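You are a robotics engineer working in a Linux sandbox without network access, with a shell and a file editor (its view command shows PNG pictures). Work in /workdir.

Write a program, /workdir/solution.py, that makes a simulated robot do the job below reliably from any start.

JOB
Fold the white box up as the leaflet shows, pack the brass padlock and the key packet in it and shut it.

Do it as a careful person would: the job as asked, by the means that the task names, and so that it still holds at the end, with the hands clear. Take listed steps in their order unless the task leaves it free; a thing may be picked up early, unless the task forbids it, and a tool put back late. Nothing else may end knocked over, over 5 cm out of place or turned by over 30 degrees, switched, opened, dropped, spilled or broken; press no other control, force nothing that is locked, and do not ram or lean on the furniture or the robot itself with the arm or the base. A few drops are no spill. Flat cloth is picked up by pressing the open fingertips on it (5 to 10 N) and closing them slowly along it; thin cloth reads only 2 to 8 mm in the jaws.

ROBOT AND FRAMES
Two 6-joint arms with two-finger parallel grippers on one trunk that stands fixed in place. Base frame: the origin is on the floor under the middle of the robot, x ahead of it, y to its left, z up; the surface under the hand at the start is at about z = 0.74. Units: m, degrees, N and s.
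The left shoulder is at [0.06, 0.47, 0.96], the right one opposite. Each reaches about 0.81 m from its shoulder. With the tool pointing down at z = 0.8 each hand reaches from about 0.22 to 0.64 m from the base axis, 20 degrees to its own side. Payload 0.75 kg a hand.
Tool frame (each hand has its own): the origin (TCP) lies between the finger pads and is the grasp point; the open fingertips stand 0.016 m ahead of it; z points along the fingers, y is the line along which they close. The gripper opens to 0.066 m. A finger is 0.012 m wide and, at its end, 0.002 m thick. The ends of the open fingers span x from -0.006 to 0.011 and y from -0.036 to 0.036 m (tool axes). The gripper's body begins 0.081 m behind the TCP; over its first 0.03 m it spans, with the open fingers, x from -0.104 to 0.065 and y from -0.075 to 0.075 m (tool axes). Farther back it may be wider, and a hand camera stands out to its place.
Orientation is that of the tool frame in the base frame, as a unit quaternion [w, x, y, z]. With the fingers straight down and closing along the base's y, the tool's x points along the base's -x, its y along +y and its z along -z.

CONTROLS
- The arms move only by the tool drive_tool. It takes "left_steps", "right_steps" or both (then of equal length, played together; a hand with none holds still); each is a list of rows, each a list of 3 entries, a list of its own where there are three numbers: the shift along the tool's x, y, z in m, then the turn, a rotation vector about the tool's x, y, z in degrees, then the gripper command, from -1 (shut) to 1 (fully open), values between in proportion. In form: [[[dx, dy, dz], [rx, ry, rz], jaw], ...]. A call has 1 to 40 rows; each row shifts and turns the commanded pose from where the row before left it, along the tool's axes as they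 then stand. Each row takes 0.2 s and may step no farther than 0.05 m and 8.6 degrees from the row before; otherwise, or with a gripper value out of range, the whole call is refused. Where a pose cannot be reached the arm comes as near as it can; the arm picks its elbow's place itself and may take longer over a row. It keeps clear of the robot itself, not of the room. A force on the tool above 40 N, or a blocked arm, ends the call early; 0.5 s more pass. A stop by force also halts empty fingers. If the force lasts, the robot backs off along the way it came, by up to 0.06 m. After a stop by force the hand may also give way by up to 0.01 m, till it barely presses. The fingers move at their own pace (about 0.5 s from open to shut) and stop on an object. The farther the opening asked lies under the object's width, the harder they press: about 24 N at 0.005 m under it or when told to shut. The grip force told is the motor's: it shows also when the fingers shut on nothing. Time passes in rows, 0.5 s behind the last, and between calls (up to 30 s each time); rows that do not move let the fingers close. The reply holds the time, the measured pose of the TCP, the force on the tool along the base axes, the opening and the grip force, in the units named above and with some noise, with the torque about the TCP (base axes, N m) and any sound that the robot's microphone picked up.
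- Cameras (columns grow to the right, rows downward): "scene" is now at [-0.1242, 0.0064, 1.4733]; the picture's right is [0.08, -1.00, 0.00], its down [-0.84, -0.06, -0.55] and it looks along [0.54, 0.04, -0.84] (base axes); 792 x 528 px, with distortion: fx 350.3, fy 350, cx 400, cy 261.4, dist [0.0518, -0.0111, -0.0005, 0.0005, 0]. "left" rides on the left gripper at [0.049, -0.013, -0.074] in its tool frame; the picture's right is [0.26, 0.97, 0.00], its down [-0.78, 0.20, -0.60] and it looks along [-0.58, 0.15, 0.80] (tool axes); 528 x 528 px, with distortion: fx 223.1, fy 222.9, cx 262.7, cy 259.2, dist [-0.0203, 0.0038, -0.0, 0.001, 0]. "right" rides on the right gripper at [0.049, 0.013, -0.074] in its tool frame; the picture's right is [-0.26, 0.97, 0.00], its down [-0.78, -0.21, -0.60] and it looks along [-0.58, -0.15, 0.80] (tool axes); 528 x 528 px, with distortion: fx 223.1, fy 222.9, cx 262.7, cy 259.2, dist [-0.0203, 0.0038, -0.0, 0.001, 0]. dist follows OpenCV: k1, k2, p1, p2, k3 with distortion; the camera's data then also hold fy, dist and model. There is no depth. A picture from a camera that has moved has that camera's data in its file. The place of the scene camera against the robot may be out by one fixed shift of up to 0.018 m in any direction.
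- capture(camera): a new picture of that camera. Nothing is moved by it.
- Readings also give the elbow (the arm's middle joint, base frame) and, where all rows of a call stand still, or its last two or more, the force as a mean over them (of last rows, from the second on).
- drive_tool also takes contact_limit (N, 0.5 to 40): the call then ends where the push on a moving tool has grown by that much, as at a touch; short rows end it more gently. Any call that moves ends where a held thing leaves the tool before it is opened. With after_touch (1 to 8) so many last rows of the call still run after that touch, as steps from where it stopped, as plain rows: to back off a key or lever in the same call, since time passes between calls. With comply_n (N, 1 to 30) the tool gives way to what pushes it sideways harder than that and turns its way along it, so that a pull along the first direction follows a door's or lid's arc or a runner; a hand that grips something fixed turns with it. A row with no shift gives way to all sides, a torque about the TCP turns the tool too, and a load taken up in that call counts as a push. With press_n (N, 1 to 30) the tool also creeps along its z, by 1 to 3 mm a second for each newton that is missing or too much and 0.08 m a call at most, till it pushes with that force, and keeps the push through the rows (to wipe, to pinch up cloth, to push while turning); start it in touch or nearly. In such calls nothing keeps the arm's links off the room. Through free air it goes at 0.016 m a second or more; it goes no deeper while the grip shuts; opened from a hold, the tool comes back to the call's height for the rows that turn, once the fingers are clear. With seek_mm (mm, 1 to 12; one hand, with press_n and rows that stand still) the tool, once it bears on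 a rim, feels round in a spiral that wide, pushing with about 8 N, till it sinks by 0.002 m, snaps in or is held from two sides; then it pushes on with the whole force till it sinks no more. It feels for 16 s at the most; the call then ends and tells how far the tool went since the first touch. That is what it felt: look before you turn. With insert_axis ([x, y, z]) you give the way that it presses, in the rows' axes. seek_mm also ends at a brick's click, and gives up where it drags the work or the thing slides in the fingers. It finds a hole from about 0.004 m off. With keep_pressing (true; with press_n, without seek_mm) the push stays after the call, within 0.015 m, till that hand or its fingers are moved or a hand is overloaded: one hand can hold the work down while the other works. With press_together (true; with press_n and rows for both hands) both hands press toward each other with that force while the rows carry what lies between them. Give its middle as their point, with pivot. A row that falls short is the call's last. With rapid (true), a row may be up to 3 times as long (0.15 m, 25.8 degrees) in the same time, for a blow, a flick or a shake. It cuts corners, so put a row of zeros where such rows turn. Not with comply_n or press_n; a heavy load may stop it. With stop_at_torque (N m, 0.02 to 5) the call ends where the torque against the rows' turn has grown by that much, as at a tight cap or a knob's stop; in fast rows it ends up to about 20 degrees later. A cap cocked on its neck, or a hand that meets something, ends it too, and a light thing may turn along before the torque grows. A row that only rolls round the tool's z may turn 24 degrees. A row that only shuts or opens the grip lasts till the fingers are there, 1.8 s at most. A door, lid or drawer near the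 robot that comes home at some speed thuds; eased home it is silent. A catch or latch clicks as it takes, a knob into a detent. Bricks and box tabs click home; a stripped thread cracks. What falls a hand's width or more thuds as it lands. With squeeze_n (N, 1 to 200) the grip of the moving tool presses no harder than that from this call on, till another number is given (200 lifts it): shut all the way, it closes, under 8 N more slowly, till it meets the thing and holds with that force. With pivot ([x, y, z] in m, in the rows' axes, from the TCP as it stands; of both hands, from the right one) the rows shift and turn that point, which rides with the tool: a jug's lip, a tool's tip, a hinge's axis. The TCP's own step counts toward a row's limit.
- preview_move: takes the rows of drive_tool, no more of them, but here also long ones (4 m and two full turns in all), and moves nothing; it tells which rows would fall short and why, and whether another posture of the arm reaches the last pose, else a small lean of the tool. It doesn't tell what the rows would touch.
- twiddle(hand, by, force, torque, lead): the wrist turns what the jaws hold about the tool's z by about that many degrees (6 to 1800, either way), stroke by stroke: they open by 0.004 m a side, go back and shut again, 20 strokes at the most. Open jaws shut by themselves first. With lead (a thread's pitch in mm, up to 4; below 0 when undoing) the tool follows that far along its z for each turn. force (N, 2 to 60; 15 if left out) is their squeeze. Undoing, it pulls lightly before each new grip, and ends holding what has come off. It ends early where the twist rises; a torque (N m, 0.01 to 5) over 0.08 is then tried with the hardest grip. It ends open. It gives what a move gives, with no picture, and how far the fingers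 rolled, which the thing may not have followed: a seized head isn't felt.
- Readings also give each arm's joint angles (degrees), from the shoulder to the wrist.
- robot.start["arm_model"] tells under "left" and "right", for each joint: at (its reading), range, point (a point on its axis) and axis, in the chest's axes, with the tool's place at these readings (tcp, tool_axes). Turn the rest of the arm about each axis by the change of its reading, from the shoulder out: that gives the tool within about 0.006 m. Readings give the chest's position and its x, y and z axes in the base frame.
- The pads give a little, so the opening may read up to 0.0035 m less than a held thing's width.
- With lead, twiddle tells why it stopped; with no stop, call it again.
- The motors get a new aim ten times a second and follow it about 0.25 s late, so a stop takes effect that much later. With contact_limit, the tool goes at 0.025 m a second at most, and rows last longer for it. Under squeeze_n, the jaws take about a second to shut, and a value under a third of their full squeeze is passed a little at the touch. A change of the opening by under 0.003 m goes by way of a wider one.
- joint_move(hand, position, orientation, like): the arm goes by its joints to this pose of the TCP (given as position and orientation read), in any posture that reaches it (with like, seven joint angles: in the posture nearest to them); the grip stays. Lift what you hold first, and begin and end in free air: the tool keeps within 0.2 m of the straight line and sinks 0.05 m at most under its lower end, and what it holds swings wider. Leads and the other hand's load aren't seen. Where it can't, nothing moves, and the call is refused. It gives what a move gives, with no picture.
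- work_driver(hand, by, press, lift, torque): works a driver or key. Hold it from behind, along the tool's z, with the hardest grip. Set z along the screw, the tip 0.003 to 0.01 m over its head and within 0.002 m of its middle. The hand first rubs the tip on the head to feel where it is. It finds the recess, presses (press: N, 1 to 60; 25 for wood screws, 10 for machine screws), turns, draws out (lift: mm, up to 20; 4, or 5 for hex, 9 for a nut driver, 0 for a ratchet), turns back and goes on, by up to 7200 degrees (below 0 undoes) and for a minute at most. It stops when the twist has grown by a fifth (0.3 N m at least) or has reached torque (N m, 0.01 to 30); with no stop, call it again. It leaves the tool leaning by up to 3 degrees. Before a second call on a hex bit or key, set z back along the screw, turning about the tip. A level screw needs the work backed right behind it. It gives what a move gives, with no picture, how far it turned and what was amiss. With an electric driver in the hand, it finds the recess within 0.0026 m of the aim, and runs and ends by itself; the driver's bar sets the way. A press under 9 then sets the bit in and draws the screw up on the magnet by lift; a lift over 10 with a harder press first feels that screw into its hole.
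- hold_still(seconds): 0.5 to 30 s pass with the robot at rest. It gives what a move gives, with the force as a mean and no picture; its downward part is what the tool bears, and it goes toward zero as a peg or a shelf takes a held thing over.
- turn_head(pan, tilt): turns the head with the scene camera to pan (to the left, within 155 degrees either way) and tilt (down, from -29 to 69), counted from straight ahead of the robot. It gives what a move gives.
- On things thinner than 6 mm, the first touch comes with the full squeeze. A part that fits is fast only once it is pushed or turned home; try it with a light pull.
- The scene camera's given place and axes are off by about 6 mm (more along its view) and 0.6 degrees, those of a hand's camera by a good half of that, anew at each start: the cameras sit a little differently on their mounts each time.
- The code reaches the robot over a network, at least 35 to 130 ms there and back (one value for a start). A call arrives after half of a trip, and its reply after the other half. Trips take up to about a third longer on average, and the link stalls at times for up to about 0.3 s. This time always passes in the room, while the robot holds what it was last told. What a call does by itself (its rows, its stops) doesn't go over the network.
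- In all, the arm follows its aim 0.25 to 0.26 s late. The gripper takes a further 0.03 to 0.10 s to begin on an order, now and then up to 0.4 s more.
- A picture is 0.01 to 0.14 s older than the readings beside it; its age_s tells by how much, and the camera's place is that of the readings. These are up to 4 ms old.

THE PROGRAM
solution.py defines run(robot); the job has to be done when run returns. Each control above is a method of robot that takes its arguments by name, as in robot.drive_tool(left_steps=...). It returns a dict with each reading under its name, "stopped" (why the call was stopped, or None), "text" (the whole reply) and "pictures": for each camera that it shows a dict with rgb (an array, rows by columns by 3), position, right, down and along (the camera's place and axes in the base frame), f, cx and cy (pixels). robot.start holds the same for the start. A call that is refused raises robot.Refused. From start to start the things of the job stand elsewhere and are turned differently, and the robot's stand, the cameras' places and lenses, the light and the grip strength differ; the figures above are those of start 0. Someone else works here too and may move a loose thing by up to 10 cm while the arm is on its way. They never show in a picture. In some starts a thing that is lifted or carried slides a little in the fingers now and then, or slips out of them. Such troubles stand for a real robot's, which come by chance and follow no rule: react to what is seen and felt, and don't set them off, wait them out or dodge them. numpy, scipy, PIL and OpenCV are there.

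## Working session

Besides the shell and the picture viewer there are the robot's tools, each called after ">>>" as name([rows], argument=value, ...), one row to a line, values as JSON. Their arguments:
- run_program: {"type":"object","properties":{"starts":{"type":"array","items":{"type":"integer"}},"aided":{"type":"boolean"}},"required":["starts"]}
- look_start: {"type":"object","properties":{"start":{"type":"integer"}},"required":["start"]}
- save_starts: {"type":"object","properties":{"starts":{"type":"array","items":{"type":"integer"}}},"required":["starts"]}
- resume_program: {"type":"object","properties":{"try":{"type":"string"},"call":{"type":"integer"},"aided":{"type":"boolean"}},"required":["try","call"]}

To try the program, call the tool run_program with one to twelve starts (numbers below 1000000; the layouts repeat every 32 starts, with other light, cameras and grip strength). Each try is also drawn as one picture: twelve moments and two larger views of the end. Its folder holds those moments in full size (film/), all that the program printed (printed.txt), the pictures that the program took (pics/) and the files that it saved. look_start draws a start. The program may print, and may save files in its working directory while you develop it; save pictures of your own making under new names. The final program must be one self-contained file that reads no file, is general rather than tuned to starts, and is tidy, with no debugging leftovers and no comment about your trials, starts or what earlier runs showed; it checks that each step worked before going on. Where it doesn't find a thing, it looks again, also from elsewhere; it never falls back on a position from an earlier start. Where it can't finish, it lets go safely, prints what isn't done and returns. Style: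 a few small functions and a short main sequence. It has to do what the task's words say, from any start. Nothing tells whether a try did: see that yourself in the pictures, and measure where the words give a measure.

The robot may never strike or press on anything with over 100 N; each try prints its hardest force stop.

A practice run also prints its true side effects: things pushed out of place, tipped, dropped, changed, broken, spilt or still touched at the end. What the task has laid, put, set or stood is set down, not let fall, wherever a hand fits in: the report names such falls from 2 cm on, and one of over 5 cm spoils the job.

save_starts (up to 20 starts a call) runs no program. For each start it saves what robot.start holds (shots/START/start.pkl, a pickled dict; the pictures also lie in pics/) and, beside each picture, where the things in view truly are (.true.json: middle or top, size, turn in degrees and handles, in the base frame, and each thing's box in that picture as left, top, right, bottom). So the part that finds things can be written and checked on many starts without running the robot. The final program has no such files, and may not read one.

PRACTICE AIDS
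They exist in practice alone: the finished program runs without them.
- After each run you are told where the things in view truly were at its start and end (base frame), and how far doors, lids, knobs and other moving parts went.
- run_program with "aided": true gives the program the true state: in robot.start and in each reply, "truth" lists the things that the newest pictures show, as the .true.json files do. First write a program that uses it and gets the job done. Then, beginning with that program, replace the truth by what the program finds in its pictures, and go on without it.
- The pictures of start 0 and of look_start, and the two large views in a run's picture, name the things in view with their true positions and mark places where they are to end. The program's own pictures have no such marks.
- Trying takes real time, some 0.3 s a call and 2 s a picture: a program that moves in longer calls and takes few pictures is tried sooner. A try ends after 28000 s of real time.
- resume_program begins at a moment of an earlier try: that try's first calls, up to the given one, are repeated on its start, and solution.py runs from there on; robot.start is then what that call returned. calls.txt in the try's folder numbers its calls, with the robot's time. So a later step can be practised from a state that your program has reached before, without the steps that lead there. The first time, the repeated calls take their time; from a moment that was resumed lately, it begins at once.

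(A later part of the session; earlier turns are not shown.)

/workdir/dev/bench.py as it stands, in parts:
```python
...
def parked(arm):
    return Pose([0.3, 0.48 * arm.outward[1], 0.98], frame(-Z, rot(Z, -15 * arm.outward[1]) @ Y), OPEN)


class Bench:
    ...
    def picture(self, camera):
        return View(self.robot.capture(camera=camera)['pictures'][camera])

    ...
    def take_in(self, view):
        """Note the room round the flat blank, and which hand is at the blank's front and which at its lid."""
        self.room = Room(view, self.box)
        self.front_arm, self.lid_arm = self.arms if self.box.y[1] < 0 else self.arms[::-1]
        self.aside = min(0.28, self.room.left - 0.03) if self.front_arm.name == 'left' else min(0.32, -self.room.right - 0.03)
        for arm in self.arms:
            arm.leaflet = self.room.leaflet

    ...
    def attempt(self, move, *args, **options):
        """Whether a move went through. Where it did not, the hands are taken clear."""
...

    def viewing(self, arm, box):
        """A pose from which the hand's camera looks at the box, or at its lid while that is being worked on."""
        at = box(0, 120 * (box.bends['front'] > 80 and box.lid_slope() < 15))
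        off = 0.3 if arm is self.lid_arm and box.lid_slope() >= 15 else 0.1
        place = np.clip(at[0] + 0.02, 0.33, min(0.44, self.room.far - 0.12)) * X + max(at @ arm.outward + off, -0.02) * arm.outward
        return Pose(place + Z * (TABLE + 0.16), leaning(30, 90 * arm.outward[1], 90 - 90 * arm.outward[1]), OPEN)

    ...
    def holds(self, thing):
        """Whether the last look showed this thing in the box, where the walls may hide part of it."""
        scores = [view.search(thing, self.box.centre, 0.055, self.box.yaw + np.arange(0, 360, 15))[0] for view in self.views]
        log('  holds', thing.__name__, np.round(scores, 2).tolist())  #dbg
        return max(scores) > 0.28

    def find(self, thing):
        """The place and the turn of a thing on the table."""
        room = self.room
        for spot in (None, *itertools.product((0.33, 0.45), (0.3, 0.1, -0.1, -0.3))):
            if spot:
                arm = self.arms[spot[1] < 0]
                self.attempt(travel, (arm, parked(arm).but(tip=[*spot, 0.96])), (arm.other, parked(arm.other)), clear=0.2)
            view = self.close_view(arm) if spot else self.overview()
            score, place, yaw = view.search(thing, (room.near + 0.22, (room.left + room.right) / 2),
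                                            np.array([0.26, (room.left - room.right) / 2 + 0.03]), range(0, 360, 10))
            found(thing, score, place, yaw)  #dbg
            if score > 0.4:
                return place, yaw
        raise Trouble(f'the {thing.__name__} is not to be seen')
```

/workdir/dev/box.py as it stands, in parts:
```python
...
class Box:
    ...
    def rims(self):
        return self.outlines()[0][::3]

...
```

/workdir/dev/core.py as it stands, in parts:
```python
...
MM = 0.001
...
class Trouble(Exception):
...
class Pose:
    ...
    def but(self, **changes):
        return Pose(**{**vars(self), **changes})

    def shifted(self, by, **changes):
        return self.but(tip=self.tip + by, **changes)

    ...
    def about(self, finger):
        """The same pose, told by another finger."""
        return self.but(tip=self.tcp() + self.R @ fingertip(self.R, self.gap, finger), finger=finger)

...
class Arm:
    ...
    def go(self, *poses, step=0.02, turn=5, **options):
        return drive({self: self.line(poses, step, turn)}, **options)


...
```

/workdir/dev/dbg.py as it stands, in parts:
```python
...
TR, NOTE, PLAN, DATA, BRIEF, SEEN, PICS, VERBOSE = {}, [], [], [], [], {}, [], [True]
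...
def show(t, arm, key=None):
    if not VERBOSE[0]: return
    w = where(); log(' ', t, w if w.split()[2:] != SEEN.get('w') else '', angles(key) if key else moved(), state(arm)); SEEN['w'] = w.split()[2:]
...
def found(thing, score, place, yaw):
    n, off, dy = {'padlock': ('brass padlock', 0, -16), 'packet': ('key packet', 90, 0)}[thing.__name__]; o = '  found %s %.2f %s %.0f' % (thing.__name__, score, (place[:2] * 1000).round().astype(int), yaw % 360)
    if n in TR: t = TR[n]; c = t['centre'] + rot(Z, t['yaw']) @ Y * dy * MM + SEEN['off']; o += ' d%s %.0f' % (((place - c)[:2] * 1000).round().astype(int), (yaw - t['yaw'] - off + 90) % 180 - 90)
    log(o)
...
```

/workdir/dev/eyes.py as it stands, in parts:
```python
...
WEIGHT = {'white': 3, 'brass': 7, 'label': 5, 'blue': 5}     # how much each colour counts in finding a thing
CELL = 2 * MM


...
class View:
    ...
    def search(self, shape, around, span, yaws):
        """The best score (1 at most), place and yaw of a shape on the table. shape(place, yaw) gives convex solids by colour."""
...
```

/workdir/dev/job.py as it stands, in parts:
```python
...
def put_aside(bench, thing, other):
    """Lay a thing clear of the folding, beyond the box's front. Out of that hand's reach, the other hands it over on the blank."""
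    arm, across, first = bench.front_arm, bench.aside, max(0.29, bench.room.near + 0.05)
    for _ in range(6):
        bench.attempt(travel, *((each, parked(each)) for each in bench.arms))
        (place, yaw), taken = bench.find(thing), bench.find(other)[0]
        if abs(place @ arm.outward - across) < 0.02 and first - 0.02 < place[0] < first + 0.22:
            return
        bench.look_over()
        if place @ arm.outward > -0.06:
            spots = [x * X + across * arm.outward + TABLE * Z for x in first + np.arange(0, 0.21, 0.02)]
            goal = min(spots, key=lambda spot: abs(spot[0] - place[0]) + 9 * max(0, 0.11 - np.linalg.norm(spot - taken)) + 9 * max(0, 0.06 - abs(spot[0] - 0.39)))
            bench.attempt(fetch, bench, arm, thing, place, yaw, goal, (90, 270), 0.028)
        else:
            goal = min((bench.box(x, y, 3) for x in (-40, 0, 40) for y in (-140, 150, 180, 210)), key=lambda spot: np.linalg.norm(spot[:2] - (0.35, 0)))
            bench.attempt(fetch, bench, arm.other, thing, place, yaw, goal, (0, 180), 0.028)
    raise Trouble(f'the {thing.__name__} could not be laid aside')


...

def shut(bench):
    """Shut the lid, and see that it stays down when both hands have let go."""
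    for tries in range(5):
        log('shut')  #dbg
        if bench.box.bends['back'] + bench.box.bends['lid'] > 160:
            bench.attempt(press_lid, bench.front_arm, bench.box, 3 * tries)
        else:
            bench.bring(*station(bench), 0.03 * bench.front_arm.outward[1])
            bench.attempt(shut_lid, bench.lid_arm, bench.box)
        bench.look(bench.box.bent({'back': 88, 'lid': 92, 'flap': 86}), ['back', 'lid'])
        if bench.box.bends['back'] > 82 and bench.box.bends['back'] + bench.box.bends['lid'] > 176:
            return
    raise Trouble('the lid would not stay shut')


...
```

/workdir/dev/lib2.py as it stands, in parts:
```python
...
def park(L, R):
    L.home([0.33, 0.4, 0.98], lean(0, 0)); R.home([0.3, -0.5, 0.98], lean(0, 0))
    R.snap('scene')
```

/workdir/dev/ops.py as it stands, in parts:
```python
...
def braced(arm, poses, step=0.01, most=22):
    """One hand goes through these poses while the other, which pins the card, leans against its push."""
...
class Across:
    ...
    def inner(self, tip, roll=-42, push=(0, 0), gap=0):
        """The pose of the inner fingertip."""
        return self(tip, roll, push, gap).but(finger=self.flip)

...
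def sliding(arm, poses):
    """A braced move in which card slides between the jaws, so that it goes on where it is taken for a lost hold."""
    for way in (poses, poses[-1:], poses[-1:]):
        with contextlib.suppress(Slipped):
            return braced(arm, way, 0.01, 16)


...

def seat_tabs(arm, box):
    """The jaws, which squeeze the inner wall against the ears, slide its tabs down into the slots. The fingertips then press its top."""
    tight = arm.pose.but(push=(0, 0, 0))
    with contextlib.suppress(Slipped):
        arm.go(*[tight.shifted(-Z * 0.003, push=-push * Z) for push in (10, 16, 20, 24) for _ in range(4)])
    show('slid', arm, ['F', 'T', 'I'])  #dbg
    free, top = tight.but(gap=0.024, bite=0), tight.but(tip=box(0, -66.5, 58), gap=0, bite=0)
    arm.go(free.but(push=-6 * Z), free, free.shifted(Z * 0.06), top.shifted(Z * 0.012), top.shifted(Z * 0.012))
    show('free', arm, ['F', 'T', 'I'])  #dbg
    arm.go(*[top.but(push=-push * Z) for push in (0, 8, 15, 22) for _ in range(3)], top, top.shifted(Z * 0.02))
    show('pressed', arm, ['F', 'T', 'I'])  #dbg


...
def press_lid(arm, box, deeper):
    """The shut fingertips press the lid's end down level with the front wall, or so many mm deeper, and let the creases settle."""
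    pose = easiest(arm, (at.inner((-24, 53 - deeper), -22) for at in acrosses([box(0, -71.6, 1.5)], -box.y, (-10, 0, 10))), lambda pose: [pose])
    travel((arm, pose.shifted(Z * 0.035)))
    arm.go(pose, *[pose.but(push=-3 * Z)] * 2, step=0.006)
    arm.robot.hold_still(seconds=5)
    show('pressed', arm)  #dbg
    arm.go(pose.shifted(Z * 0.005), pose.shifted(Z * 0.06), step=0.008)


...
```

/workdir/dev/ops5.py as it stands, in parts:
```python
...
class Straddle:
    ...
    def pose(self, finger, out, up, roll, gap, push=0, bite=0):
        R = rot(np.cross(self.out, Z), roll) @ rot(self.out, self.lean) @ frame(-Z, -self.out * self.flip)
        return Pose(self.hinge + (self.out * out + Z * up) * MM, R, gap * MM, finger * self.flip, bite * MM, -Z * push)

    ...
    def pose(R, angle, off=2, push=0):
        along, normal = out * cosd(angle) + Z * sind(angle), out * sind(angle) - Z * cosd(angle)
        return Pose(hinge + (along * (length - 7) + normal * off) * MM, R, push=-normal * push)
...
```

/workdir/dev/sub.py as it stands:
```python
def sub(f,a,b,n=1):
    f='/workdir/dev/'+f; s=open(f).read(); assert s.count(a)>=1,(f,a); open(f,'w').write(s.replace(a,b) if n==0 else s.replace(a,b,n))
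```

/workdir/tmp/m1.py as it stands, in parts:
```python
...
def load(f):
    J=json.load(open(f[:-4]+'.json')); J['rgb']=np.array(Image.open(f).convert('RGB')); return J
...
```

```bash
cd /workdir && cat dev/dbg.py && cat dev/state.py && cat dev/mock.py
```

```text
import pickle, time
np.set_printoptions(suppress=True, linewidth=200, precision=1)
SHORT = {'white box ' + k: v for k, v in {'right side': 'R', 'left side': 'L', 'right front ear': 'rf', 'left front ear': 'lf', 'right back ear': 'rb', 'left back ear': 'lb', 'front wall': 'F', 'wall top': 'T', 'inner wall': 'I', 'back wall': 'B', 'lid': 'lid', 'right lid wing': 'rw', 'left lid wing': 'lw', 'lid flap': 'flap'}.items()}
KEYS = dict(R=('side', 1), L=('side', -1), rf=('ear', 1, -1), lf=('ear', -1, -1), rb=('ear', 1, 1), lb=('ear', -1, 1), F='front', T='top', I='inner', B='back', lid='lid', flap='flap', rw=('wing', 1), lw=('wing', -1))
TR, NOTE, PLAN, DATA, BRIEF, SEEN, PICS, VERBOSE = {}, [], [], [], [], {}, [], [True]
class Spy:
    def __init__(s, robot): s.robot = robot; s.start = robot.start; s.Refused = robot.Refused; s.note(robot.start); s.n = 0
    def note(s, r):
        for t in r.get('truth', []): TR[SHORT.get(t['name'], t['name'])] = t
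        TR['t'] = r.get('t', TR.get('t'))
    def __getattr__(s, k):
        def call(**kw):
            r = getattr(s.robot, k)(**kw); s.note(r); s.last = r; s.n += 1; TR['n'] = s.n
            ex = [l for l in r['text'].split('\n') if l and not l.startswith(('t:', 'left_', 'right_', 'chest', 'head pan', 'left joints', 'right joints', 'stops so far'))]
            if ex and k not in ('capture', 'turn_head'): log('  !', r['t'], ' | '.join(ex)[:110])
            return r
        return call
def angles(keys=None): return ' '.join(('%s=%.1f' if keys == ['F', 'T', 'I'] else '%s=%.0f') % (k, TR[k]['now']) for k in (keys or SHORT.values()) if k in TR and (keys or abs(TR[k]['now']) > 1))
def where():
    if 'white box' not in TR: return 't%.0f' % TR['t']
    b = TR['white box']; return 't%.0f box %.0f %.0f %.0f %s' % (TR['t'], b['centre'][0] * 1000, b['centre'][1] * 1000, b['yaw'] % 360, 'tilt%s' % b['tilt'] if b['tilt'] else '')
def state(a):
    m = a.measured(); return '%s e%s r%s F%s g%.1f/%.0f' % (a.name[0], ((m.tip - a.pose.tip) * 1000).round().astype(int), (a.pose.R @ turn_between(a.pose.R, m.R)).round().astype(int), a.force.round().astype(int), a.opening * 1000, a.grip)
def show(t, arm, key=None):
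    if not VERBOSE[0]: return
    w = where(); log(' ', t, w if w.split()[2:] != SEEN.get('w') else '', angles(key) if key else moved(), state(arm)); SEEN['w'] = w.split()[2:]
def true_box():
    return Box(TR['white box']['centre'], TR['white box']['yaw'], {v: TR[k]['now'] for k, v in KEYS.items() if k in TR})
def moved():
    key = [k for k in SHORT.values() if k in TR and abs(TR[k]['now'] - SEEN.get(k, 0)) > 1.5]; SEEN.update({k: TR[k]['now'] for k in key})
    return angles(key) if key else '-'
def keep(bench, tag, pics=()):
    st = dict(arms=[(a.errors, a.mount) for a in bench.arms], room=vars(bench.room), box=(bench.box.centre, bench.box.yaw, bench.box.bends), rest={k: v for k, v in vars(bench).items() if k in ('head', 'aside')}, off=SEEN.get('off'))
    DATA.append(dict(tag=tag, n=TR['n'], state=pickle.loads(pickle.dumps(st)), truth=dict(TR), q=[a.read_q for a in bench.arms]))
def restore(robot):
    import base64, zlib
    S = pickle.loads(zlib.decompress(base64.b64decode(STATES)))
    pic = robot.capture(camera='scene')['pictures']['scene']
    st = S[min(S, key=lambda k: abs(k[0] - robot.start['t']) + 1e4 * abs(k[1] - pic['f'] - 7 * pic['cx']))]
    robot.start.setdefault('pictures', {})
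    for n in ('left', 'right'): robot.start['pictures'].setdefault(n, pic)
    bench = Bench(robot); vars(bench).update(st['rest']); bench.box = Box(*st['box']); bench.room = Room.__new__(Room); vars(bench.room).update(st['room']); bench.front_arm, bench.lid_arm = bench.arms if bench.box.y[1] < 0 else bench.arms[::-1]; SEEN['off'] = st['off']
    for a, (e, m) in zip(bench.arms, st['arms']):
        a.errors, a.mount, a.leaflet = e, m, bench.room.leaflet; a.take_measured(); a.home(a.pose.shifted(Z * 0.005))
    bench.look()
    return bench
def ready(robot):
    bench = Bench(robot); bench.get_ready()
    if 'white box' in TR: tb = true_box(); SEEN['off'] = bench.box.centre - tb.centre
    log('ready', [(n, r.max()) for n, r in NOTE], where(), SEEN.get('off', Z * 0)[:2] * 1000, 'room %.0f %.0f %.0f' % (bench.room.near * 1000, bench.room.far * 1000, bench.room.left * 1000)); keep(bench, 'ready')
    return bench
LINES = []
def log(*a):
    if BRIEF: LINES.append('  ' + ' '.join(BRIEF)); BRIEF.clear()
    LINES.append(' '.join(map(str, a)))
def looked(bench, support, box):
    o = 'look#%d %.2f %s' % (TR['n'], support, where())
    if 'white box' in TR:
        tb = true_box(); d = (box.centre - tb.centre - SEEN['off'])[:2] * 1000
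        o += ' d%s %.1f ' % (d.round().astype(int), (box.yaw - tb.yaw + 180) % 360 - 180)
        o += ' '.join('%s=%.0f(%+.0f)' % (k, tb.bends[v], box.bends[v] - tb.bends[v]) for k, v in KEYS.items() if k in TR and (abs(box.bends[v] - tb.bends[v]) > 5 or abs(tb.bends[v] - SEEN.get('L' + k, 0)) > 2))
        SEEN.update({'L' + k: tb.bends[v] for k, v in KEYS.items()}); moved()
    else:
        o += ' %s %.0f ' % ((box.centre[:2] * 1000).round(), box.yaw % 360) + ' '.join('%s=%.0f' % (k, box.bends[v]) for k, v in KEYS.items() if abs(box.bends[v] - bench.box.bends[v]) > 3)
    log(o, ' '.join(p for p in PLAN if float(p[1:5]) > 0.85)); PLAN.clear()
    old, bench.box = bench.box, box; keep(bench, 'look'); bench.box = old
def found(thing, score, place, yaw):
    n, off, dy = {'padlock': ('brass padlock', 0, -16), 'packet': ('key packet', 90, 0)}[thing.__name__]; o = '  found %s %.2f %s %.0f' % (thing.__name__, score, (place[:2] * 1000).round().astype(int), yaw % 360)
    if n in TR: t = TR[n]; c = t['centre'] + rot(Z, t['yaw']) @ Y * dy * MM + SEEN['off']; o += ' d%s %.0f' % (((place - c)[:2] * 1000).round().astype(int), (yaw - t['yaw'] - off + 90) % 180 - 90)
    log(o)
def run(robot):
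    import traceback
    try: main(Spy(robot)); log('END', where(), angles())
    except Trouble as e: log('FAILED', e, where(), angles(), ' '.join(PLAN))
    except Exception: log(traceback.format_exc()); log('CRASH', where())
    finally:
        pickle.dump(DATA, open('data.pkl', 'wb')); open('log.txt', 'w').write('\n'.join(LINES) + '\n'); print(LINES[-1][:200])
import sys,pickle,numpy as np,base64,zlib
# state.py RUN:CALL ... -> dev/calib.py holds the bench's knowledge at the last look up to that call, keyed by robot time
S={}
for a in sys.argv[1:]:
    run,call=a.split(':'); D=[d for d in pickle.load(open(f'/workdir/runs/{run}/data.pkl','rb')) if 'state' in d and d['n']<=int(call)]
    t=float(open(f'/workdir/runs/{run}/calls.txt').read().split('\n')[[l.split(' ')[0] for l in open(f'/workdir/runs/{run}/calls.txt')].index(call)].split()[1])
    d=D[-1]; import json,glob; J=json.load(open(sorted(glob.glob(f'/workdir/runs/{run}/pics/*_scene.json'))[-1])); S[t,J['f']+J['cx']*7]=d['state']; print(run,d['n'],d['tag'],t)
open('/workdir/dev/calib.py','w').write('STATES=%r\n'%base64.b64encode(zlib.compress(pickle.dumps(S))))
import sys, pickle, json, os, copy, time
import numpy as np
from scipy.spatial.transform import Rotation as Rot
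from scipy.spatial.distance import cdist
from multiprocessing import Pool
q2R=lambda q:Rot.from_quat(np.roll(q,-1)).as_matrix()
ROOMS=pickle.load(open('/workdir/tmp/rooms.pkl','rb'))
def one(S):
    G={}; exec(open('/workdir/solution.py').read(),G); Box,Pose,Z=G['Box'],G['Pose'],G['Z']
    class W: pass
    W.box=Box(*ROOMS[S]['box']); T=ROOMS[S]['T']; W.op='start'; W.worst={}; W.t=0
    W.things={'padlock':[np.r_[(T['brass padlock']['centre']+G['rot'](Z,T['brass padlock']['yaw'])@[0,-.016,0])[:2],.74],T['brass padlock']['yaw']],'packet':[np.r_[T['key packet']['centre'][:2],.74],T['key packet']['yaw']+90]}
    room=G['Room'].__new__(G['Room']); vars(room).update(ROOMS[S]['room']); room.right=room.left-0.95
    room.leaflet=np.array([[room.far+.35*h,y,.74+h] for h in np.arange(0,.27,.02) for y in np.arange(room.left-.56,room.left-.2,.015)])
    def note(k,v,lim):
        if v<lim and v<W.worst.get((W.op,k),9e9): W.worst[W.op,k]=v
    class Robot:
        class Refused(Exception): pass
        def __init__(s):
            s.start=pickle.load(open(f'/workdir/shots/{S}/start.pkl','rb'))
            s.st={k:v for k,v in s.start.items() if k!='pictures'}; s.st['text']=''; s.st['stopped']=None
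            s.P={n:(np.array(s.st[n+'_position']),q2R(s.st[n+'_orientation'])) for n in('left','right')}
        def drive_tool(s,**kw):
            N=max(len(kw.get(n+'_steps',[])) for n in s.P); W.t+=N*.2+.6; rims=W.box.rims()
            for i in range(N):
                B={}
                for n in s.P:
                    p,R=s.P[n]
                    if n+'_steps' in kw:
                        d,w,j=kw[n+'_steps'][i]
                        assert np.linalg.norm(d)<=0.05*(3 if kw.get('rapid') else 1) and np.linalg.norm(w)<=8.6*(3 if kw.get('rapid') else 1) and abs(j)<=1,(d,w,j,W.op)
                        p=p+R@d; R=R@Rot.from_rotvec(w,degrees=True).as_matrix(); s.P[n]=p,R; s.st[n+'_opening']=(j+1)*0.033
                    if n+'_steps' in kw: W.last[n]=W.meant.get(id(kw[n+'_steps'][i]),(None,W.last.get(n)))[1]
                    pm,Rm=W.last.get(n) or (p,R)
                    b=B[n]=np.c_[pm+G['BALLS'][:,:3]@Rm.T,G['BALLS'][:,3]]
                    if n+'_steps' in kw:
                        q=G['ik'](n,p,R); k=n[0]
                        if q is None: note(k+' REACH',-1,0); continue
                        s.st[n+'_joint angles']=np.insert(q*G['JOINT_SIGN'][n],2,0).tolist()
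                        m=np.minimum(q-G['LOWEST'],G['HIGHEST']-q); note(k+' joint%d'%(m.argmin()+1),m.min(),-2 if m.argmin()==5 else 0); note(k+' reach',580-1000*np.linalg.norm(p-R[:,2]*.2-G['SHOULDER'][n]),5)
                        note(k+' plate',1000*(np.maximum(b[:,0]-.175,b[:,2]-.845)-b[:,3]).min(),6); note(k+' leaflet',1000*(cdist(b[:,:3],room.leaflet)-b[:,3:]).min(),6)
                        note(k+' table',1000*(b[:-1,2]-b[:-1,3]-.74).min(),0)
                        if W.op not in ('raise_lid','shut_lid','press_lid'): note(k+' rims',1000*(cdist(b[:-1,:3],rims)-b[:-1,3:]).min(),3)
                note('hands',1000*(cdist(B['left'][:,:3],B['right'][:,:3])-B['left'][:,3:]-B['right'][:,3]).min(),5)
            for n,(p,R) in s.P.items(): s.st[n+'_position']=p.tolist(); s.st[n+'_orientation']=np.roll(Rot.from_matrix(R).as_quat(),1).tolist()
            return dict(s.st)
        def joint_move(s,hand,position,orientation,like=None):
            s.P[hand]=W.last[hand]=np.array(position),q2R(orientation)
            return s.drive_tool(**{hand+'_steps':[[[0,0,0],[0,0,0],min(1,s.st[hand+'_opening']/0.033-1)]]})
        def hold_still(s,seconds): W.t+=seconds; return dict(s.st)
        def turn_head(s,**kw): return dict(s.st)
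    A=G['Arm']; _read=A.read; _row=A.row; W.meant={}; W.last={}
    def row(a,q,pose):
        r=_row(a,q,pose); W.meant[id(r)]=r,G['fk'](a.name,q); return r
    A.row=row
    def read(a,r):
        _read(a,r)
        if hasattr(a,'pose'): a.opening=a.pose.gap; a.grip=0
    A.read=read; A.measured=lambda a:a.pose if hasattr(a,'q') and not a.adrift else a.pose.but(tip=a.read_pose[0]+a.read_pose[1]@G['fingertip'](a.read_pose[1],a.opening,a.pose.finger),R=a.read_pose[1])
    class V:
        def search(s,thing,*a): return (1,*W.things[thing.__name__])
    Bn=G['Bench']; Bn.overview=Bn.close_view=Bn.picture=lambda *a:V(); Bn.look_over=lambda b:None
    G['follow']=lambda *a:(1,W.box); G['looked']=G['found']=lambda *a:None; G['show']=lambda *a:None; G['moved']=lambda:''; G['where']=lambda:''; G['state']=lambda a:''
    V.search=lambda s,thing,*a:(1,*W.things[thing.__name__]) if thing.__name__ in W.things else (1,W.box.centre,W.box.yaw)
    def wrap(name,after=None,label=None):
        f=G[name]
        def g(*a,**k):
            W.op=name+(label(*a) if label else ''); o=f(*a,**k)
            if after: after(*a)
            W.op='after '+W.op; return o
        g.__name__=name; G[name]=g
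    def setb(b): W.box=W.box.bent(b)
    def slid(arms,box,goal): W.box=Box(goal.centre,goal.yaw,W.box.bends)
    def dragged(arm,box,goal): by=goal.centre-box.centre; by*=min(1.2,.12/np.linalg.norm(by))*.75; W.box=box.moved([*by[:2]*1000,0])
    def fetched(b,arm,thing,place,yaw,goal,yaws,high):
        W.things[thing.__name__]=[place+W.raked,yaw] if W.raked is not None else [np.r_[goal[:2],.74],yaws[0]]; W.raked=None
    W.raked=None
    def raked(arm,place): to=(G['SHOULDER'][arm.name]-place)*(1,1,0); W.raked=G['unit'](to)*(min(.13,np.linalg.norm(to)-.57)+.02)
    wrap('rake',raked)
    def rolled(a,b): setb(dict(front=90,top=88,inner=92)); a.clicks=2
    wrap('slide',slid); wrap('drag',dragged); wrap('fetch',fetched,lambda *a:a[2].__name__[2:4]+('P' if a[-1]>.05 else '')); wrap('roll_front',rolled)
    wrap('raise_side',lambda a,b,s:setb({('side',s):90,('ear',s,1):-18,('ear',s,-1):-18}),lambda a,b,s:'NF'[int(b.x[0]*s>0)]); wrap('fold_ear',lambda a,b,s,e:setb({('ear',s,e):90}),lambda a,b,s,e:'NF'[int(b.x[0]*s>0)]+'fb'[e>0])
    wrap('crease_wing',lambda a,b,s:setb({('wing',s):92}),lambda a,b,s:'NF'[int(b.x[0]*s>0)]); wrap('crease_flap',lambda *k:setb(dict(flap=60))); wrap('raise_lid',lambda *k:setb(dict(back=37,lid=3))); wrap('shut_lid',lambda *k:setb(dict(back=88,lid=92)))
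    G['TR']['t']=0; Bn.holds=lambda b,thing:np.linalg.norm((W.things[thing.__name__][0]-W.box.centre)[:2])<0.05
    b=Bn(Robot()); b.box=W.box; G['Room']=lambda *a:room; b.take_in(None); out='ok'
    try:
        for a in b.arms: a.leaflet=room.leaflet; a.home(G['parked'](a))
        W.op='survey'
        for a in b.arms: b.take_survey(a)
        G['job'](b)
    except G['Trouble'] as e: out='FAILED %s %s'%(W.op,e)
    tr=[l for l in G['LINES'] if 'TROUBLE' in l]
    return '%2d %s t%.0f %s %s'%(S,out,W.t,'; '.join('%s %s %.0f'%(*k,v) for k,v in W.worst.items()),tr[:2] if tr else '')
if __name__=='__main__':
    with Pool(2) as p:
        for o in p.imap(one,list(map(int,sys.argv[1:])) or range(32)): print(o,flush=True)
```

```bash
cd /workdir && grep -n "front" -A14 runs/082_start8/log.txt | cut -c1-190 | tail -60; echo ======; tail -22 runs/082_start5/log.txt | cut -c1-200
```

```text
34:front
35-  off 1 1st(-2 T=17 I=16) 2nd(-2 F=4) F=-0.1 T=38.6 I=18.1 [34. 40.] held - [34. 40.] F[-11.  19.   7.]
36-  creased t431 box 397 -28 180  T=17 I=6 l e[1 2 1] r[0 0 0] F[-6  2  6] g0.0/21
37-  over t437 box 397 -27 180  F=90.5 T=34.8 I=13.6 l e[-2 -3  2] r[0 0 0] F[-7  6  7] g56.3/0
38-  tight  F=88.9 T=79.4 I=88.6 l e[ 0 -3  1] r[-1  0  1] F[ 12 -14  -6] g17.0/22
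39:  TROUBLE roll_front the inner wall did not go down t442 box 397 -27 180  F=88.9 T=79.4 I=88.6
40-look#216 0.87 t452 box 393 6 179  d[-1 -1] -0.8 rf=88(+4) rb=79(+13) lb=80(+11) F=50(-2) T=50(+38) I=44(+49) 
41-look#220 0.86 t459 box 393 6 179  d[ 0 -2] -0.8 rb=79(+13) lb=80(+11) T=50(+21) I=44(-21) 
42-look#228 0.86 t476 box 389 -25 181  d[ 0 -1] -0.7 rb=79(+13) lb=80(+11) T=50(+22) I=43(-21) 
43:front
44-  creased t484 box 389 -24 181  - l e[2 0 0] r[0 0 0] F[3 0 3] g66.0/0
45-  over t487 box 390 -24 181  rf=90 F=90 l e[-1  0  0] r[0 0 0] F[-12  17  10] g66.0/0
46-  tight t492 box 390 -25 181  F=90.0 T=70.7 I=109.4 l e[ 1  1 -3] r[0 0 0] F[ 11 -13  -7] g8.4/23
47-  slid  F=89.8 T=73.8 I=106.4 l e[1 1 0] r[0 0 0] F[-5  7 25] g8.5/23
48-  ! 497.2 stopped in row 2 (left hand): the force on the tool passed its limit at 40 N (the readings are from after the 
49:  TROUBLE roll_front the arms were stopped: stopped in row 2 (left hand): the force on the tool passed its limi t497 box 390 -24 181  T=75 I=104
50-look#244 0.90 t507 box 389 -22 181  d[-1 -1] -0.1 rb=79(+13) lb=80(+11) F=90(-2) T=76(+12) I=104(-12) 
51:front
52-  creased t517 box 389 -21 181  - l e[ 0 -1  1] r[0 0 0] F[ 1 -2  4] g50.2/0
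53-Traceback (most recent call last):
54-  File "solution.py", line 1498, in run
55-    try: main(Spy(robot)); log('END', where(), angles())
56-         ~~~~^^^^^^^^^^^^
57-  File "solution.py", line 1504, in main
58-    job(restore(robot) if robot.start['t'] > 1 else ready(robot))
59-    ~~~^^^^^^^^^^^^^^^^^^^^^^^^^^^^^^^^^^^^^^^^^^^^^^^^^^^^^^^^^^
60-  File "solution.py", line 1418, in job
61-    fold_tray(bench)
62-    ~~~~~~~~~^^^^^^^
63-  File "solution.py", line 1355, in fold_tray
64:    fold_front(bench, across)
65-    ~~~~~~~~~~^^^^^^^^^^^^^^^
66:  File "solution.py", line 1365, in fold_front
67:    bench.attempt(roll_front, bench.front_arm, bench.box)
68-    ~~~~~~~~~~~~~^^^^^^^^^^^^^^^^^^^^^^^^^^^^^^^^^^^^^^^^
69-  File "solution.py", line 1208, in attempt
70-    move(*args, **options)
71-    ~~~~^^^^^^^^^^^^^^^^^^
72:  File "solution.py", line 942, in roll_front
73-    braced(arm, poses[:-11], 0.01, 16)
74-    ~~~~~~^^^^^^^^^^^^^^^^^^^^^^^^^^^^
75-  File "solution.py", line 752, in braced
76-    drive(plans)
77-    ~~~~~^^^^^^^
78-  File "solution.py", line 288, in drive
79-    plans = {arm: rows + [[[0, 0, 0], [0, 0, 0], rows[-1][2]]] * (n - len(rows)) for arm, rows in plans.items()}
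80-                                                 ~~~~^^^^
81-IndexError: list index out of range
82-
83-CRASH t517 box 389 -21 181 
======
  rehome False r e[-4 -6 -1] r[0 0 0] F[ -9 -10  -3] g65.9/0
  found packet 0.24 [218  40] 0 d[-285 -176] 89
  found packet 0.23 [ 218 -308] 0 d[-285 -524] 89
  rehome False r e[-4 -2  5] r[0 0 0] F[8 0 2] g65.9/0
  found packet 0.40 [506 238] 90 d[ 3 22] -1
  found packet 0.68 [503 213] 93 d[ 0 -3] 2
  grip l e[ 0 -2  2] r[0 0 0] F[1 0 5] g42.0/33
look#369 0.80 t774 box 382 32 180  d[0 0] 0.0 T=82(+5) 
  holds padlock [0.5299999713897705, 0.6399999856948853, 0.15000000596046448]
  holds packet [0.4699999988079071, 0.5299999713897705, 0.14000000059604645]
shut
  over t788 box 382 32 180  T=88 I=92 B=90 lid=57 r e[-2 -1 -1] r[0 0 0] F[-5 -7  5] g65.5/0
  backed  lid=61 r e[-2 -2 -1] r[0 0 0] F[-8 -9  6] g65.7/0
  pushed t795 box 385 36 180  lid=58 flap=102 l e[-2  1 -1] r[0 0 0] F[-7  9  1] g0.0/25
  tucked t798 box 386 40 181  lid=70 flap=112 r e[ 0 -1  3] r[ 0  0 -1] F[ -7 -12  15] g65.9/1
  tucked  - r e[ 0 -1  2] r[ 0  0 -1] F[ -6 -13  16] g65.8/0
  tucked  - r e[ 0 -1  2] r[ 0  0 -1] F[ -6 -13  16] g65.8/0
  away t801 box 385 40 180  B=88 lid=90 flap=90 r e[ 0 -1  2] r[ 0  0 -1] F[ -6 -13  16] g65.8/0
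  down  rb=90 lb=90 r e[-6 -3 -5] r[-1  1  0] F[ -9 -10   3] g65.8/0
  pressed  lid=95 flap=85 l e[-2  0 -1] r[0 0 0] F[-1  0  4] g0.0/25
look#390 0.76 t820 box 385 40 180  d[1 1] 0.7 T=88(+1) I=92(+0) B=88(+13) lid=95(-15) flap=85(+1) 
END t820 box 385 40 180  R=90 L=90 rf=90 lf=90 rb=90 lb=90 F=90 T=88 I=92 B=88 lid=95 rw=94 lw=96 flap=85
```

```bash
cd /workdir && python3 -c "
import pickle
D=pickle.load(open('runs/082_start5/data.pkl','rb'))
for k,v in D[-1]['truth'].items(): print(k,str(v)[:260])
"; ls runs/082_start5; ls runs/082_start5/film
```

```text
white box {'name': 'white box', 'centre': [0.385, 0.04, 0.741], 'size': [0.173, 0.143, 0.003], 'yaw': -180.0, 'tilt': 0, 'foot_top_z': [0.74, 0.743]}
brass padlock {'name': 'brass padlock', 'centre': [0.415, 0.057, 0.751], 'size': [0.04, 0.064, 0.017], 'yaw': 1.0, 'tilt': 0, 'foot_top_z': [0.743, 0.76]}
white box inside {'name': 'white box inside', 'top': [0.385, 0.038, 0.743], 'size': [0.146, 0.106], 'yaw': -180.0}
key packet {'name': 'key packet', 'centre': [0.35, 0.038, 0.751], 'size': [0.07, 0.044, 0.017], 'yaw': 90.0, 'tilt': 0, 'foot_top_z': [0.743, 0.76]}
rb {'name': 'white box right back ear', 'centre': [0.328, -0.029, 0.768], 'handles': [[0.351, -0.029, 0.764]], 'moves': 'turns', 'axis': [-0.01, 0.0, 1.0], 'pivot': [0.299, -0.029, 0.769], 'now': 89.5, 'shut_open': [90.0, 0.0]}
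B {'name': 'white box back wall', 'centre': [0.386, -0.033, 0.768], 'moves': 'turns', 'axis': [-1.0, -0.01, 0.0], 'pivot': [0.386, -0.032, 0.741], 'now': 87.8, 'shut_open': [90.0, 0.0]}
R {'name': 'white box right side', 'centre': [0.298, 0.039, 0.768], 'moves': 'turns', 'axis': [-0.01, 1.0, 0.0], 'pivot': [0.298, 0.039, 0.741], 'now': 89.7, 'shut_open': [90.0, 0.0]}
rw {'name': 'white box right lid wing', 'centre': [0.304, 0.035, 0.772], 'handles': [[0.306, 0.047, 0.754]], 'moves': 'turns', 'axis': [0.01, -1.0, 0.04], 'pivot': [0.303, 0.032, 0.792], 'now': 94.2, 'shut_open': [90.0, 0.0]}
lid {'name': 'white box lid', 'centre': [0.385, 0.033, 0.792], 'moves': 'turns', 'axis': [-1.0, -0.01, 0.0], 'pivot': [0.386, -0.034, 0.794], 'now': 94.7, 'shut_open': [90.0, 0.0]}
deadbolt {'name': 'deadbolt', 'centre': [0.364, 0.643, 0.749], 'size': [0.114, 0.026, 0.018], 'yaw': -86.0, 'tilt': 0, 'foot_top_z': [0.74, 0.758]}
keyhole curtain {'name': 'keyhole curtain', 'centre': [0.426, 0.722, 0.749], 'size': [0.015, 0.019, 0.019], 'yaw': -65.0, 'tilt': 0, 'foot_top_z': [0.74, 0.758]}
lock case {'name': 'lock case', 'centre': [0.403, 0.848, 0.76], 'size': [0.116, 0.084, 0.024], 'yaw': -90.0, 'tilt': 0, 'foot_top_z': [0.748, 0.772]}
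lb {'name': 'white box left back ear', 'centre': [0.443, -0.028, 0.768], 'handles': [[0.42, -0.028, 0.757]], 'moves': 'turns', 'axis': [0.01, 0.0, -1.0], 'pivot': [0.472, -0.028, 0.769], 'now': 89.5, 'shut_open': [90.0, 0.0]}
lw {'name': 'white box left lid wing', 'centre': [0.465, 0.036, 0.772], 'handles': [[0.463, 0.048, 0.754]], 'moves': 'turns', 'axis': [-0.01, 1.0, -0.04], 'pivot': [0.467, 0.034, 0.792], 'now': 95.6, 'shut_open': [90.0, 0.0]}
L {'name': 'white box left side', 'centre': [0.471, 0.041, 0.768], 'moves': 'turns', 'axis': [0.01, -1.0, 0.0], 'pivot': [0.471, 0.041, 0.741], 'now': 90.3, 'shut_open': [90.0, 0.0]}
flap {'name': 'white box lid flap', 'centre': [0.385, 0.1, 0.767], 'handles': [[0.385, 0.101, 0.752]], 'moves': 'turns', 'axis': [-1.0, -0.01, 0.0], 'pivot': [0.385, 0.099, 0.789], 'now': 85.0, 'shut_open': [90.0, 0.0]}
t 819.7
lever key {'name': 'lever key', 'centre': [0.366, 0.477, 0.781], 'size': [0.006, 0.026, 0.076], 'yaw': -90.0, 'tilt': 2, 'foot_top_z': [0.743, 0.819]}
cover screw {'name': 'cover screw', 'centre': [0.363, 0.507, 0.765], 'size': [0.009, 0.009, 0.016], 'yaw': 90.0, 'tilt': 0, 'foot_top_z': [0.757, 0.773]}
rf {'name': 'white box right front ear', 'centre': [0.325, 0.099, 0.768], 'handles': [[0.348, 0.1, 0.764]], 'moves': 'turns', 'axis': [0.01, 0.0, -1.0], 'pivot': [0.296, 0.099, 0.769], 'now': 89.6, 'shut_open': [90.0, 0.0]}
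n 390
lock cover {'name': 'lock cover', 'centre': [0.463, 0.613, 0.747], 'size': [0.109, 0.077, 0.014], 'yaw': -93.0, 'tilt': 0, 'foot_top_z': [0.74, 0.755]}
yellow screwdriver {'name': 'yellow screwdriver', 'centre': [0.563, 0.648, 0.755], 'size': [0.204, 0.034, 0.031], 'yaw': -88.0, 'tilt': 0, 'foot_top_z': [0.74, 0.771], 'handles': [[0.561, 0.704, 0.755]]}
I {'name': 'white box inner wall', 'centre': [0.384, 0.105, 0.769], 'handles': [[0.384, 0.104, 0.751]], 'moves': 'turns', 'axis': [1.0, 0.01, 0.0], 'pivot': [0.384, 0.105, 0.795], 'now': 91.7, 'shut_open': [90.0, 0.0]}
T {'name': 'white box wall top', 'centre': [0.384, 0.109, 0.795], 'moves': 'turns', 'axis': [1.0, 0.01, 0.0], 'pivot': [0.384, 0.112, 0.794], 'now': 87.5, 'shut_open': [90.0, 0.0]}
F {'name': 'white box front wall', 'centre': [0.384, 0.112, 0.768], 'moves': 'turns', 'axis': [1.0, 0.01, 0.0], 'pivot': [0.384, 0.112, 0.741], 'now': 89.5, 'shut_open': [90.0, 0.0]}
lf {'name': 'white box left front ear', 'centre': [0.439, 0.1, 0.768], 'handles': [[0.417, 0.1, 0.757]], 'moves': 'turns', 'axis': [-0.01, 0.0, 1.0], 'pivot': [0.468, 0.1, 0.769], 'now': 89.6, 'shut_open': [90.0, 0.0]}
stock carton {'name': 'stock carton', 'centre': [0.75, 0.41, 0.785], 'size': [0.16, 0.12, 0.09], 'yaw': -95.0, 'tilt': 0, 'foot_top_z': [0.74, 0.83]}
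leaflet {'name': 'leaflet', 'centre': [0.725, -0.16, 0.873], 'size': [0.42, 0.193, 0.265], 'yaw': -91.0, 'tilt': 0, 'foot_top_z': [0.74, 1.005]}
calls.txt
data.pkl
film
film.png
log.txt
pics
printed.txt
solution.py
00_0s.png
01_54s.png
02_133s.png
03_169s.png
04_267s.png
05_366s.png
06_454s.png
07_514s.png
08_618s.png
09_706s.png
10_815s.png
11_820s.png
```

```bash
cd /workdir && cat > tmp/ed12a.py <<'EOF'
import sys; sys.path.insert(0,'/workdir/dev'); from sub import sub
sub('bench.py', "return max(scores) > 0.28", "return max(scores) > 0.37")
sub('bench.py', "np.round(scores, 2).tolist())  #dbg", "np.round(np.float64(scores), 2).tolist())  #dbg")
sub('bench.py', """            score, place, yaw = view.search(thing, (room.near + 0.22, (room.left + room.right) / 2),
                                            np.array([0.26, (room.left - room.right) / 2 + 0.03]), range(0, 360, 10))
            found(thing, score, place, yaw)  #dbg
            if score > 0.4:
""", """            _, place, yaw = view.search(thing, (room.near + 0.22, (room.left + room.right) / 2),
                                        np.array([0.26, (room.left - room.right) / 2 + 0.03]), range(0, 360, 10))
            score, place, yaw = view.search(thing, place, 0.03, yaw + np.r_[-12:13:4])
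            found(thing, score, place, yaw)  #dbg
            if score > FOUND:
""")
sub('bench.py', """        for spot in (None, *itertools.product((0.33, 0.45), (0.3, 0.1, -0.1, -0.3))):
""", """        self.park()
        for spot in (None, *itertools.product((0.33, 0.45), (0.3, 0.1, -0.1, -0.3))):
""")
sub('bench.py', """    def viewing(self, arm, box):""", """    def park(self):
        \"\"\"Take both hands out of the work and out of the picture.\"\"\"
        if any(np.linalg.norm(arm.pose.tip - parked(arm).tip) > 0.01 for arm in self.arms):
            self.attempt(travel, *((arm, parked(arm)) for arm in self.arms))

    def viewing(self, arm, box):""")
sub('bench.py', """        self.aside = min(0.28, self.room.left - 0.03) if self.front_arm.name == 'left' else min(0.32, -self.room.right - 0.03)
""", """        edge = self.room.left if self.front_arm.name == 'left' else -self.room.right
        self.aside = min(max(0.28, (self.box.rims() @ self.front_arm.outward).max() + 0.06), edge - 0.03)
""")
sub('eyes.py', "CELL = 2 * MM\n", "FOUND = 0.45     # the least score of a thing that lies free on the table\nCELL = 2 * MM\n")
sub('job.py', "    if score > 0.4:", "    if score > FOUND:")
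sub('job.py', "        bench.attempt(travel, *((each, parked(each)) for each in bench.arms))\n", "")
sub('job.py', "    shut(bench)\n", "    shut(bench)\n    bench.park()\n")
sub('ops.py', """    arm.go(free.but(push=-6 * Z), free, free.shifted(Z * 0.06),""", """    arm.go(*[tight.shifted(-Z * 0.003, push=-3 * Z)] * 3, free, free, free.shifted(Z * 0.06),""")
sub('ops.py', """    braced(arm, poses[:-11], 0.01, 16)
    show('over', arm)  #dbg
    if SEEN.pop('fail', 0): raise Trouble('on purpose')  #dbg
    sliding(arm, poses[-11:] + poses[-1:] * 4)
    show('tight', arm, ['F', 'T', 'I'])  #dbg
    if arm.opening > 0.014:
        raise Trouble('the inner wall did not go down')
    seat_tabs(arm, box)
""", """    braced(arm, poses[:max(1, len(poses) - 11)], 0.01, 16)
    show('over', arm)  #dbg
    for way in (poses[-11:] + poses[-1:] * 4, retucking(at, 8), retucking(at, 6)):
        sliding(arm, way)
        show('tight', arm, ['F', 'T', 'I'])  #dbg
        if arm.opening < 0.012:
            return seat_tabs(arm, box)
    raise Trouble('the inner wall did not go down')
""")
sub('ops.py', """def seat_tabs(arm, box):""", """def retucking(at, z):
    \"\"\"Where the tabs jam on the floor, the jaws take the inner wall lower down and the hand helps them with a pull.\"\"\"
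    return [at((1.5, z), 0, push, gap).about(0).but(bite=bite * MM) for push, gap, bite in (
        *[((0, 0), 30, 0)] * 3, ((3, 1), 20, 6), *[((7, 3), 10, 10)] * 4, *[((0, 0), 10, 10)] * 2)]


def seat_tabs(arm, box):""")
sub('ops.py', "at.inner((-24, 53 - deeper), -22)", "at.inner((-24, 55 - deeper), -22)")
sub('ops.py', "*[pose.but(push=-3 * Z)] * 2, step=0.006)", "*[pose.but(push=-2 * Z)] * 2, step=0.006)")
EOF
python3 tmp/ed12a.py && cat dev/sub.py && ./mk.sh dev/all.py && OMP_NUM_THREADS=1 python3 dev/mock.py 3 10 8 20 31 5
```

```text
def sub(f,a,b,n=1):
    f='/workdir/dev/'+f; s=open(f).read(); assert s.count(a)>=1,(f,a); open(f,'w').write(s.replace(a,b) if n==0 else s.replace(a,b,n))
 3 ok t645  
10 ok t644 fold_earFf r leaflet 2 
 8 ok t586  
20 ok t590  
31 ok t596  
 5 ok t614  
```

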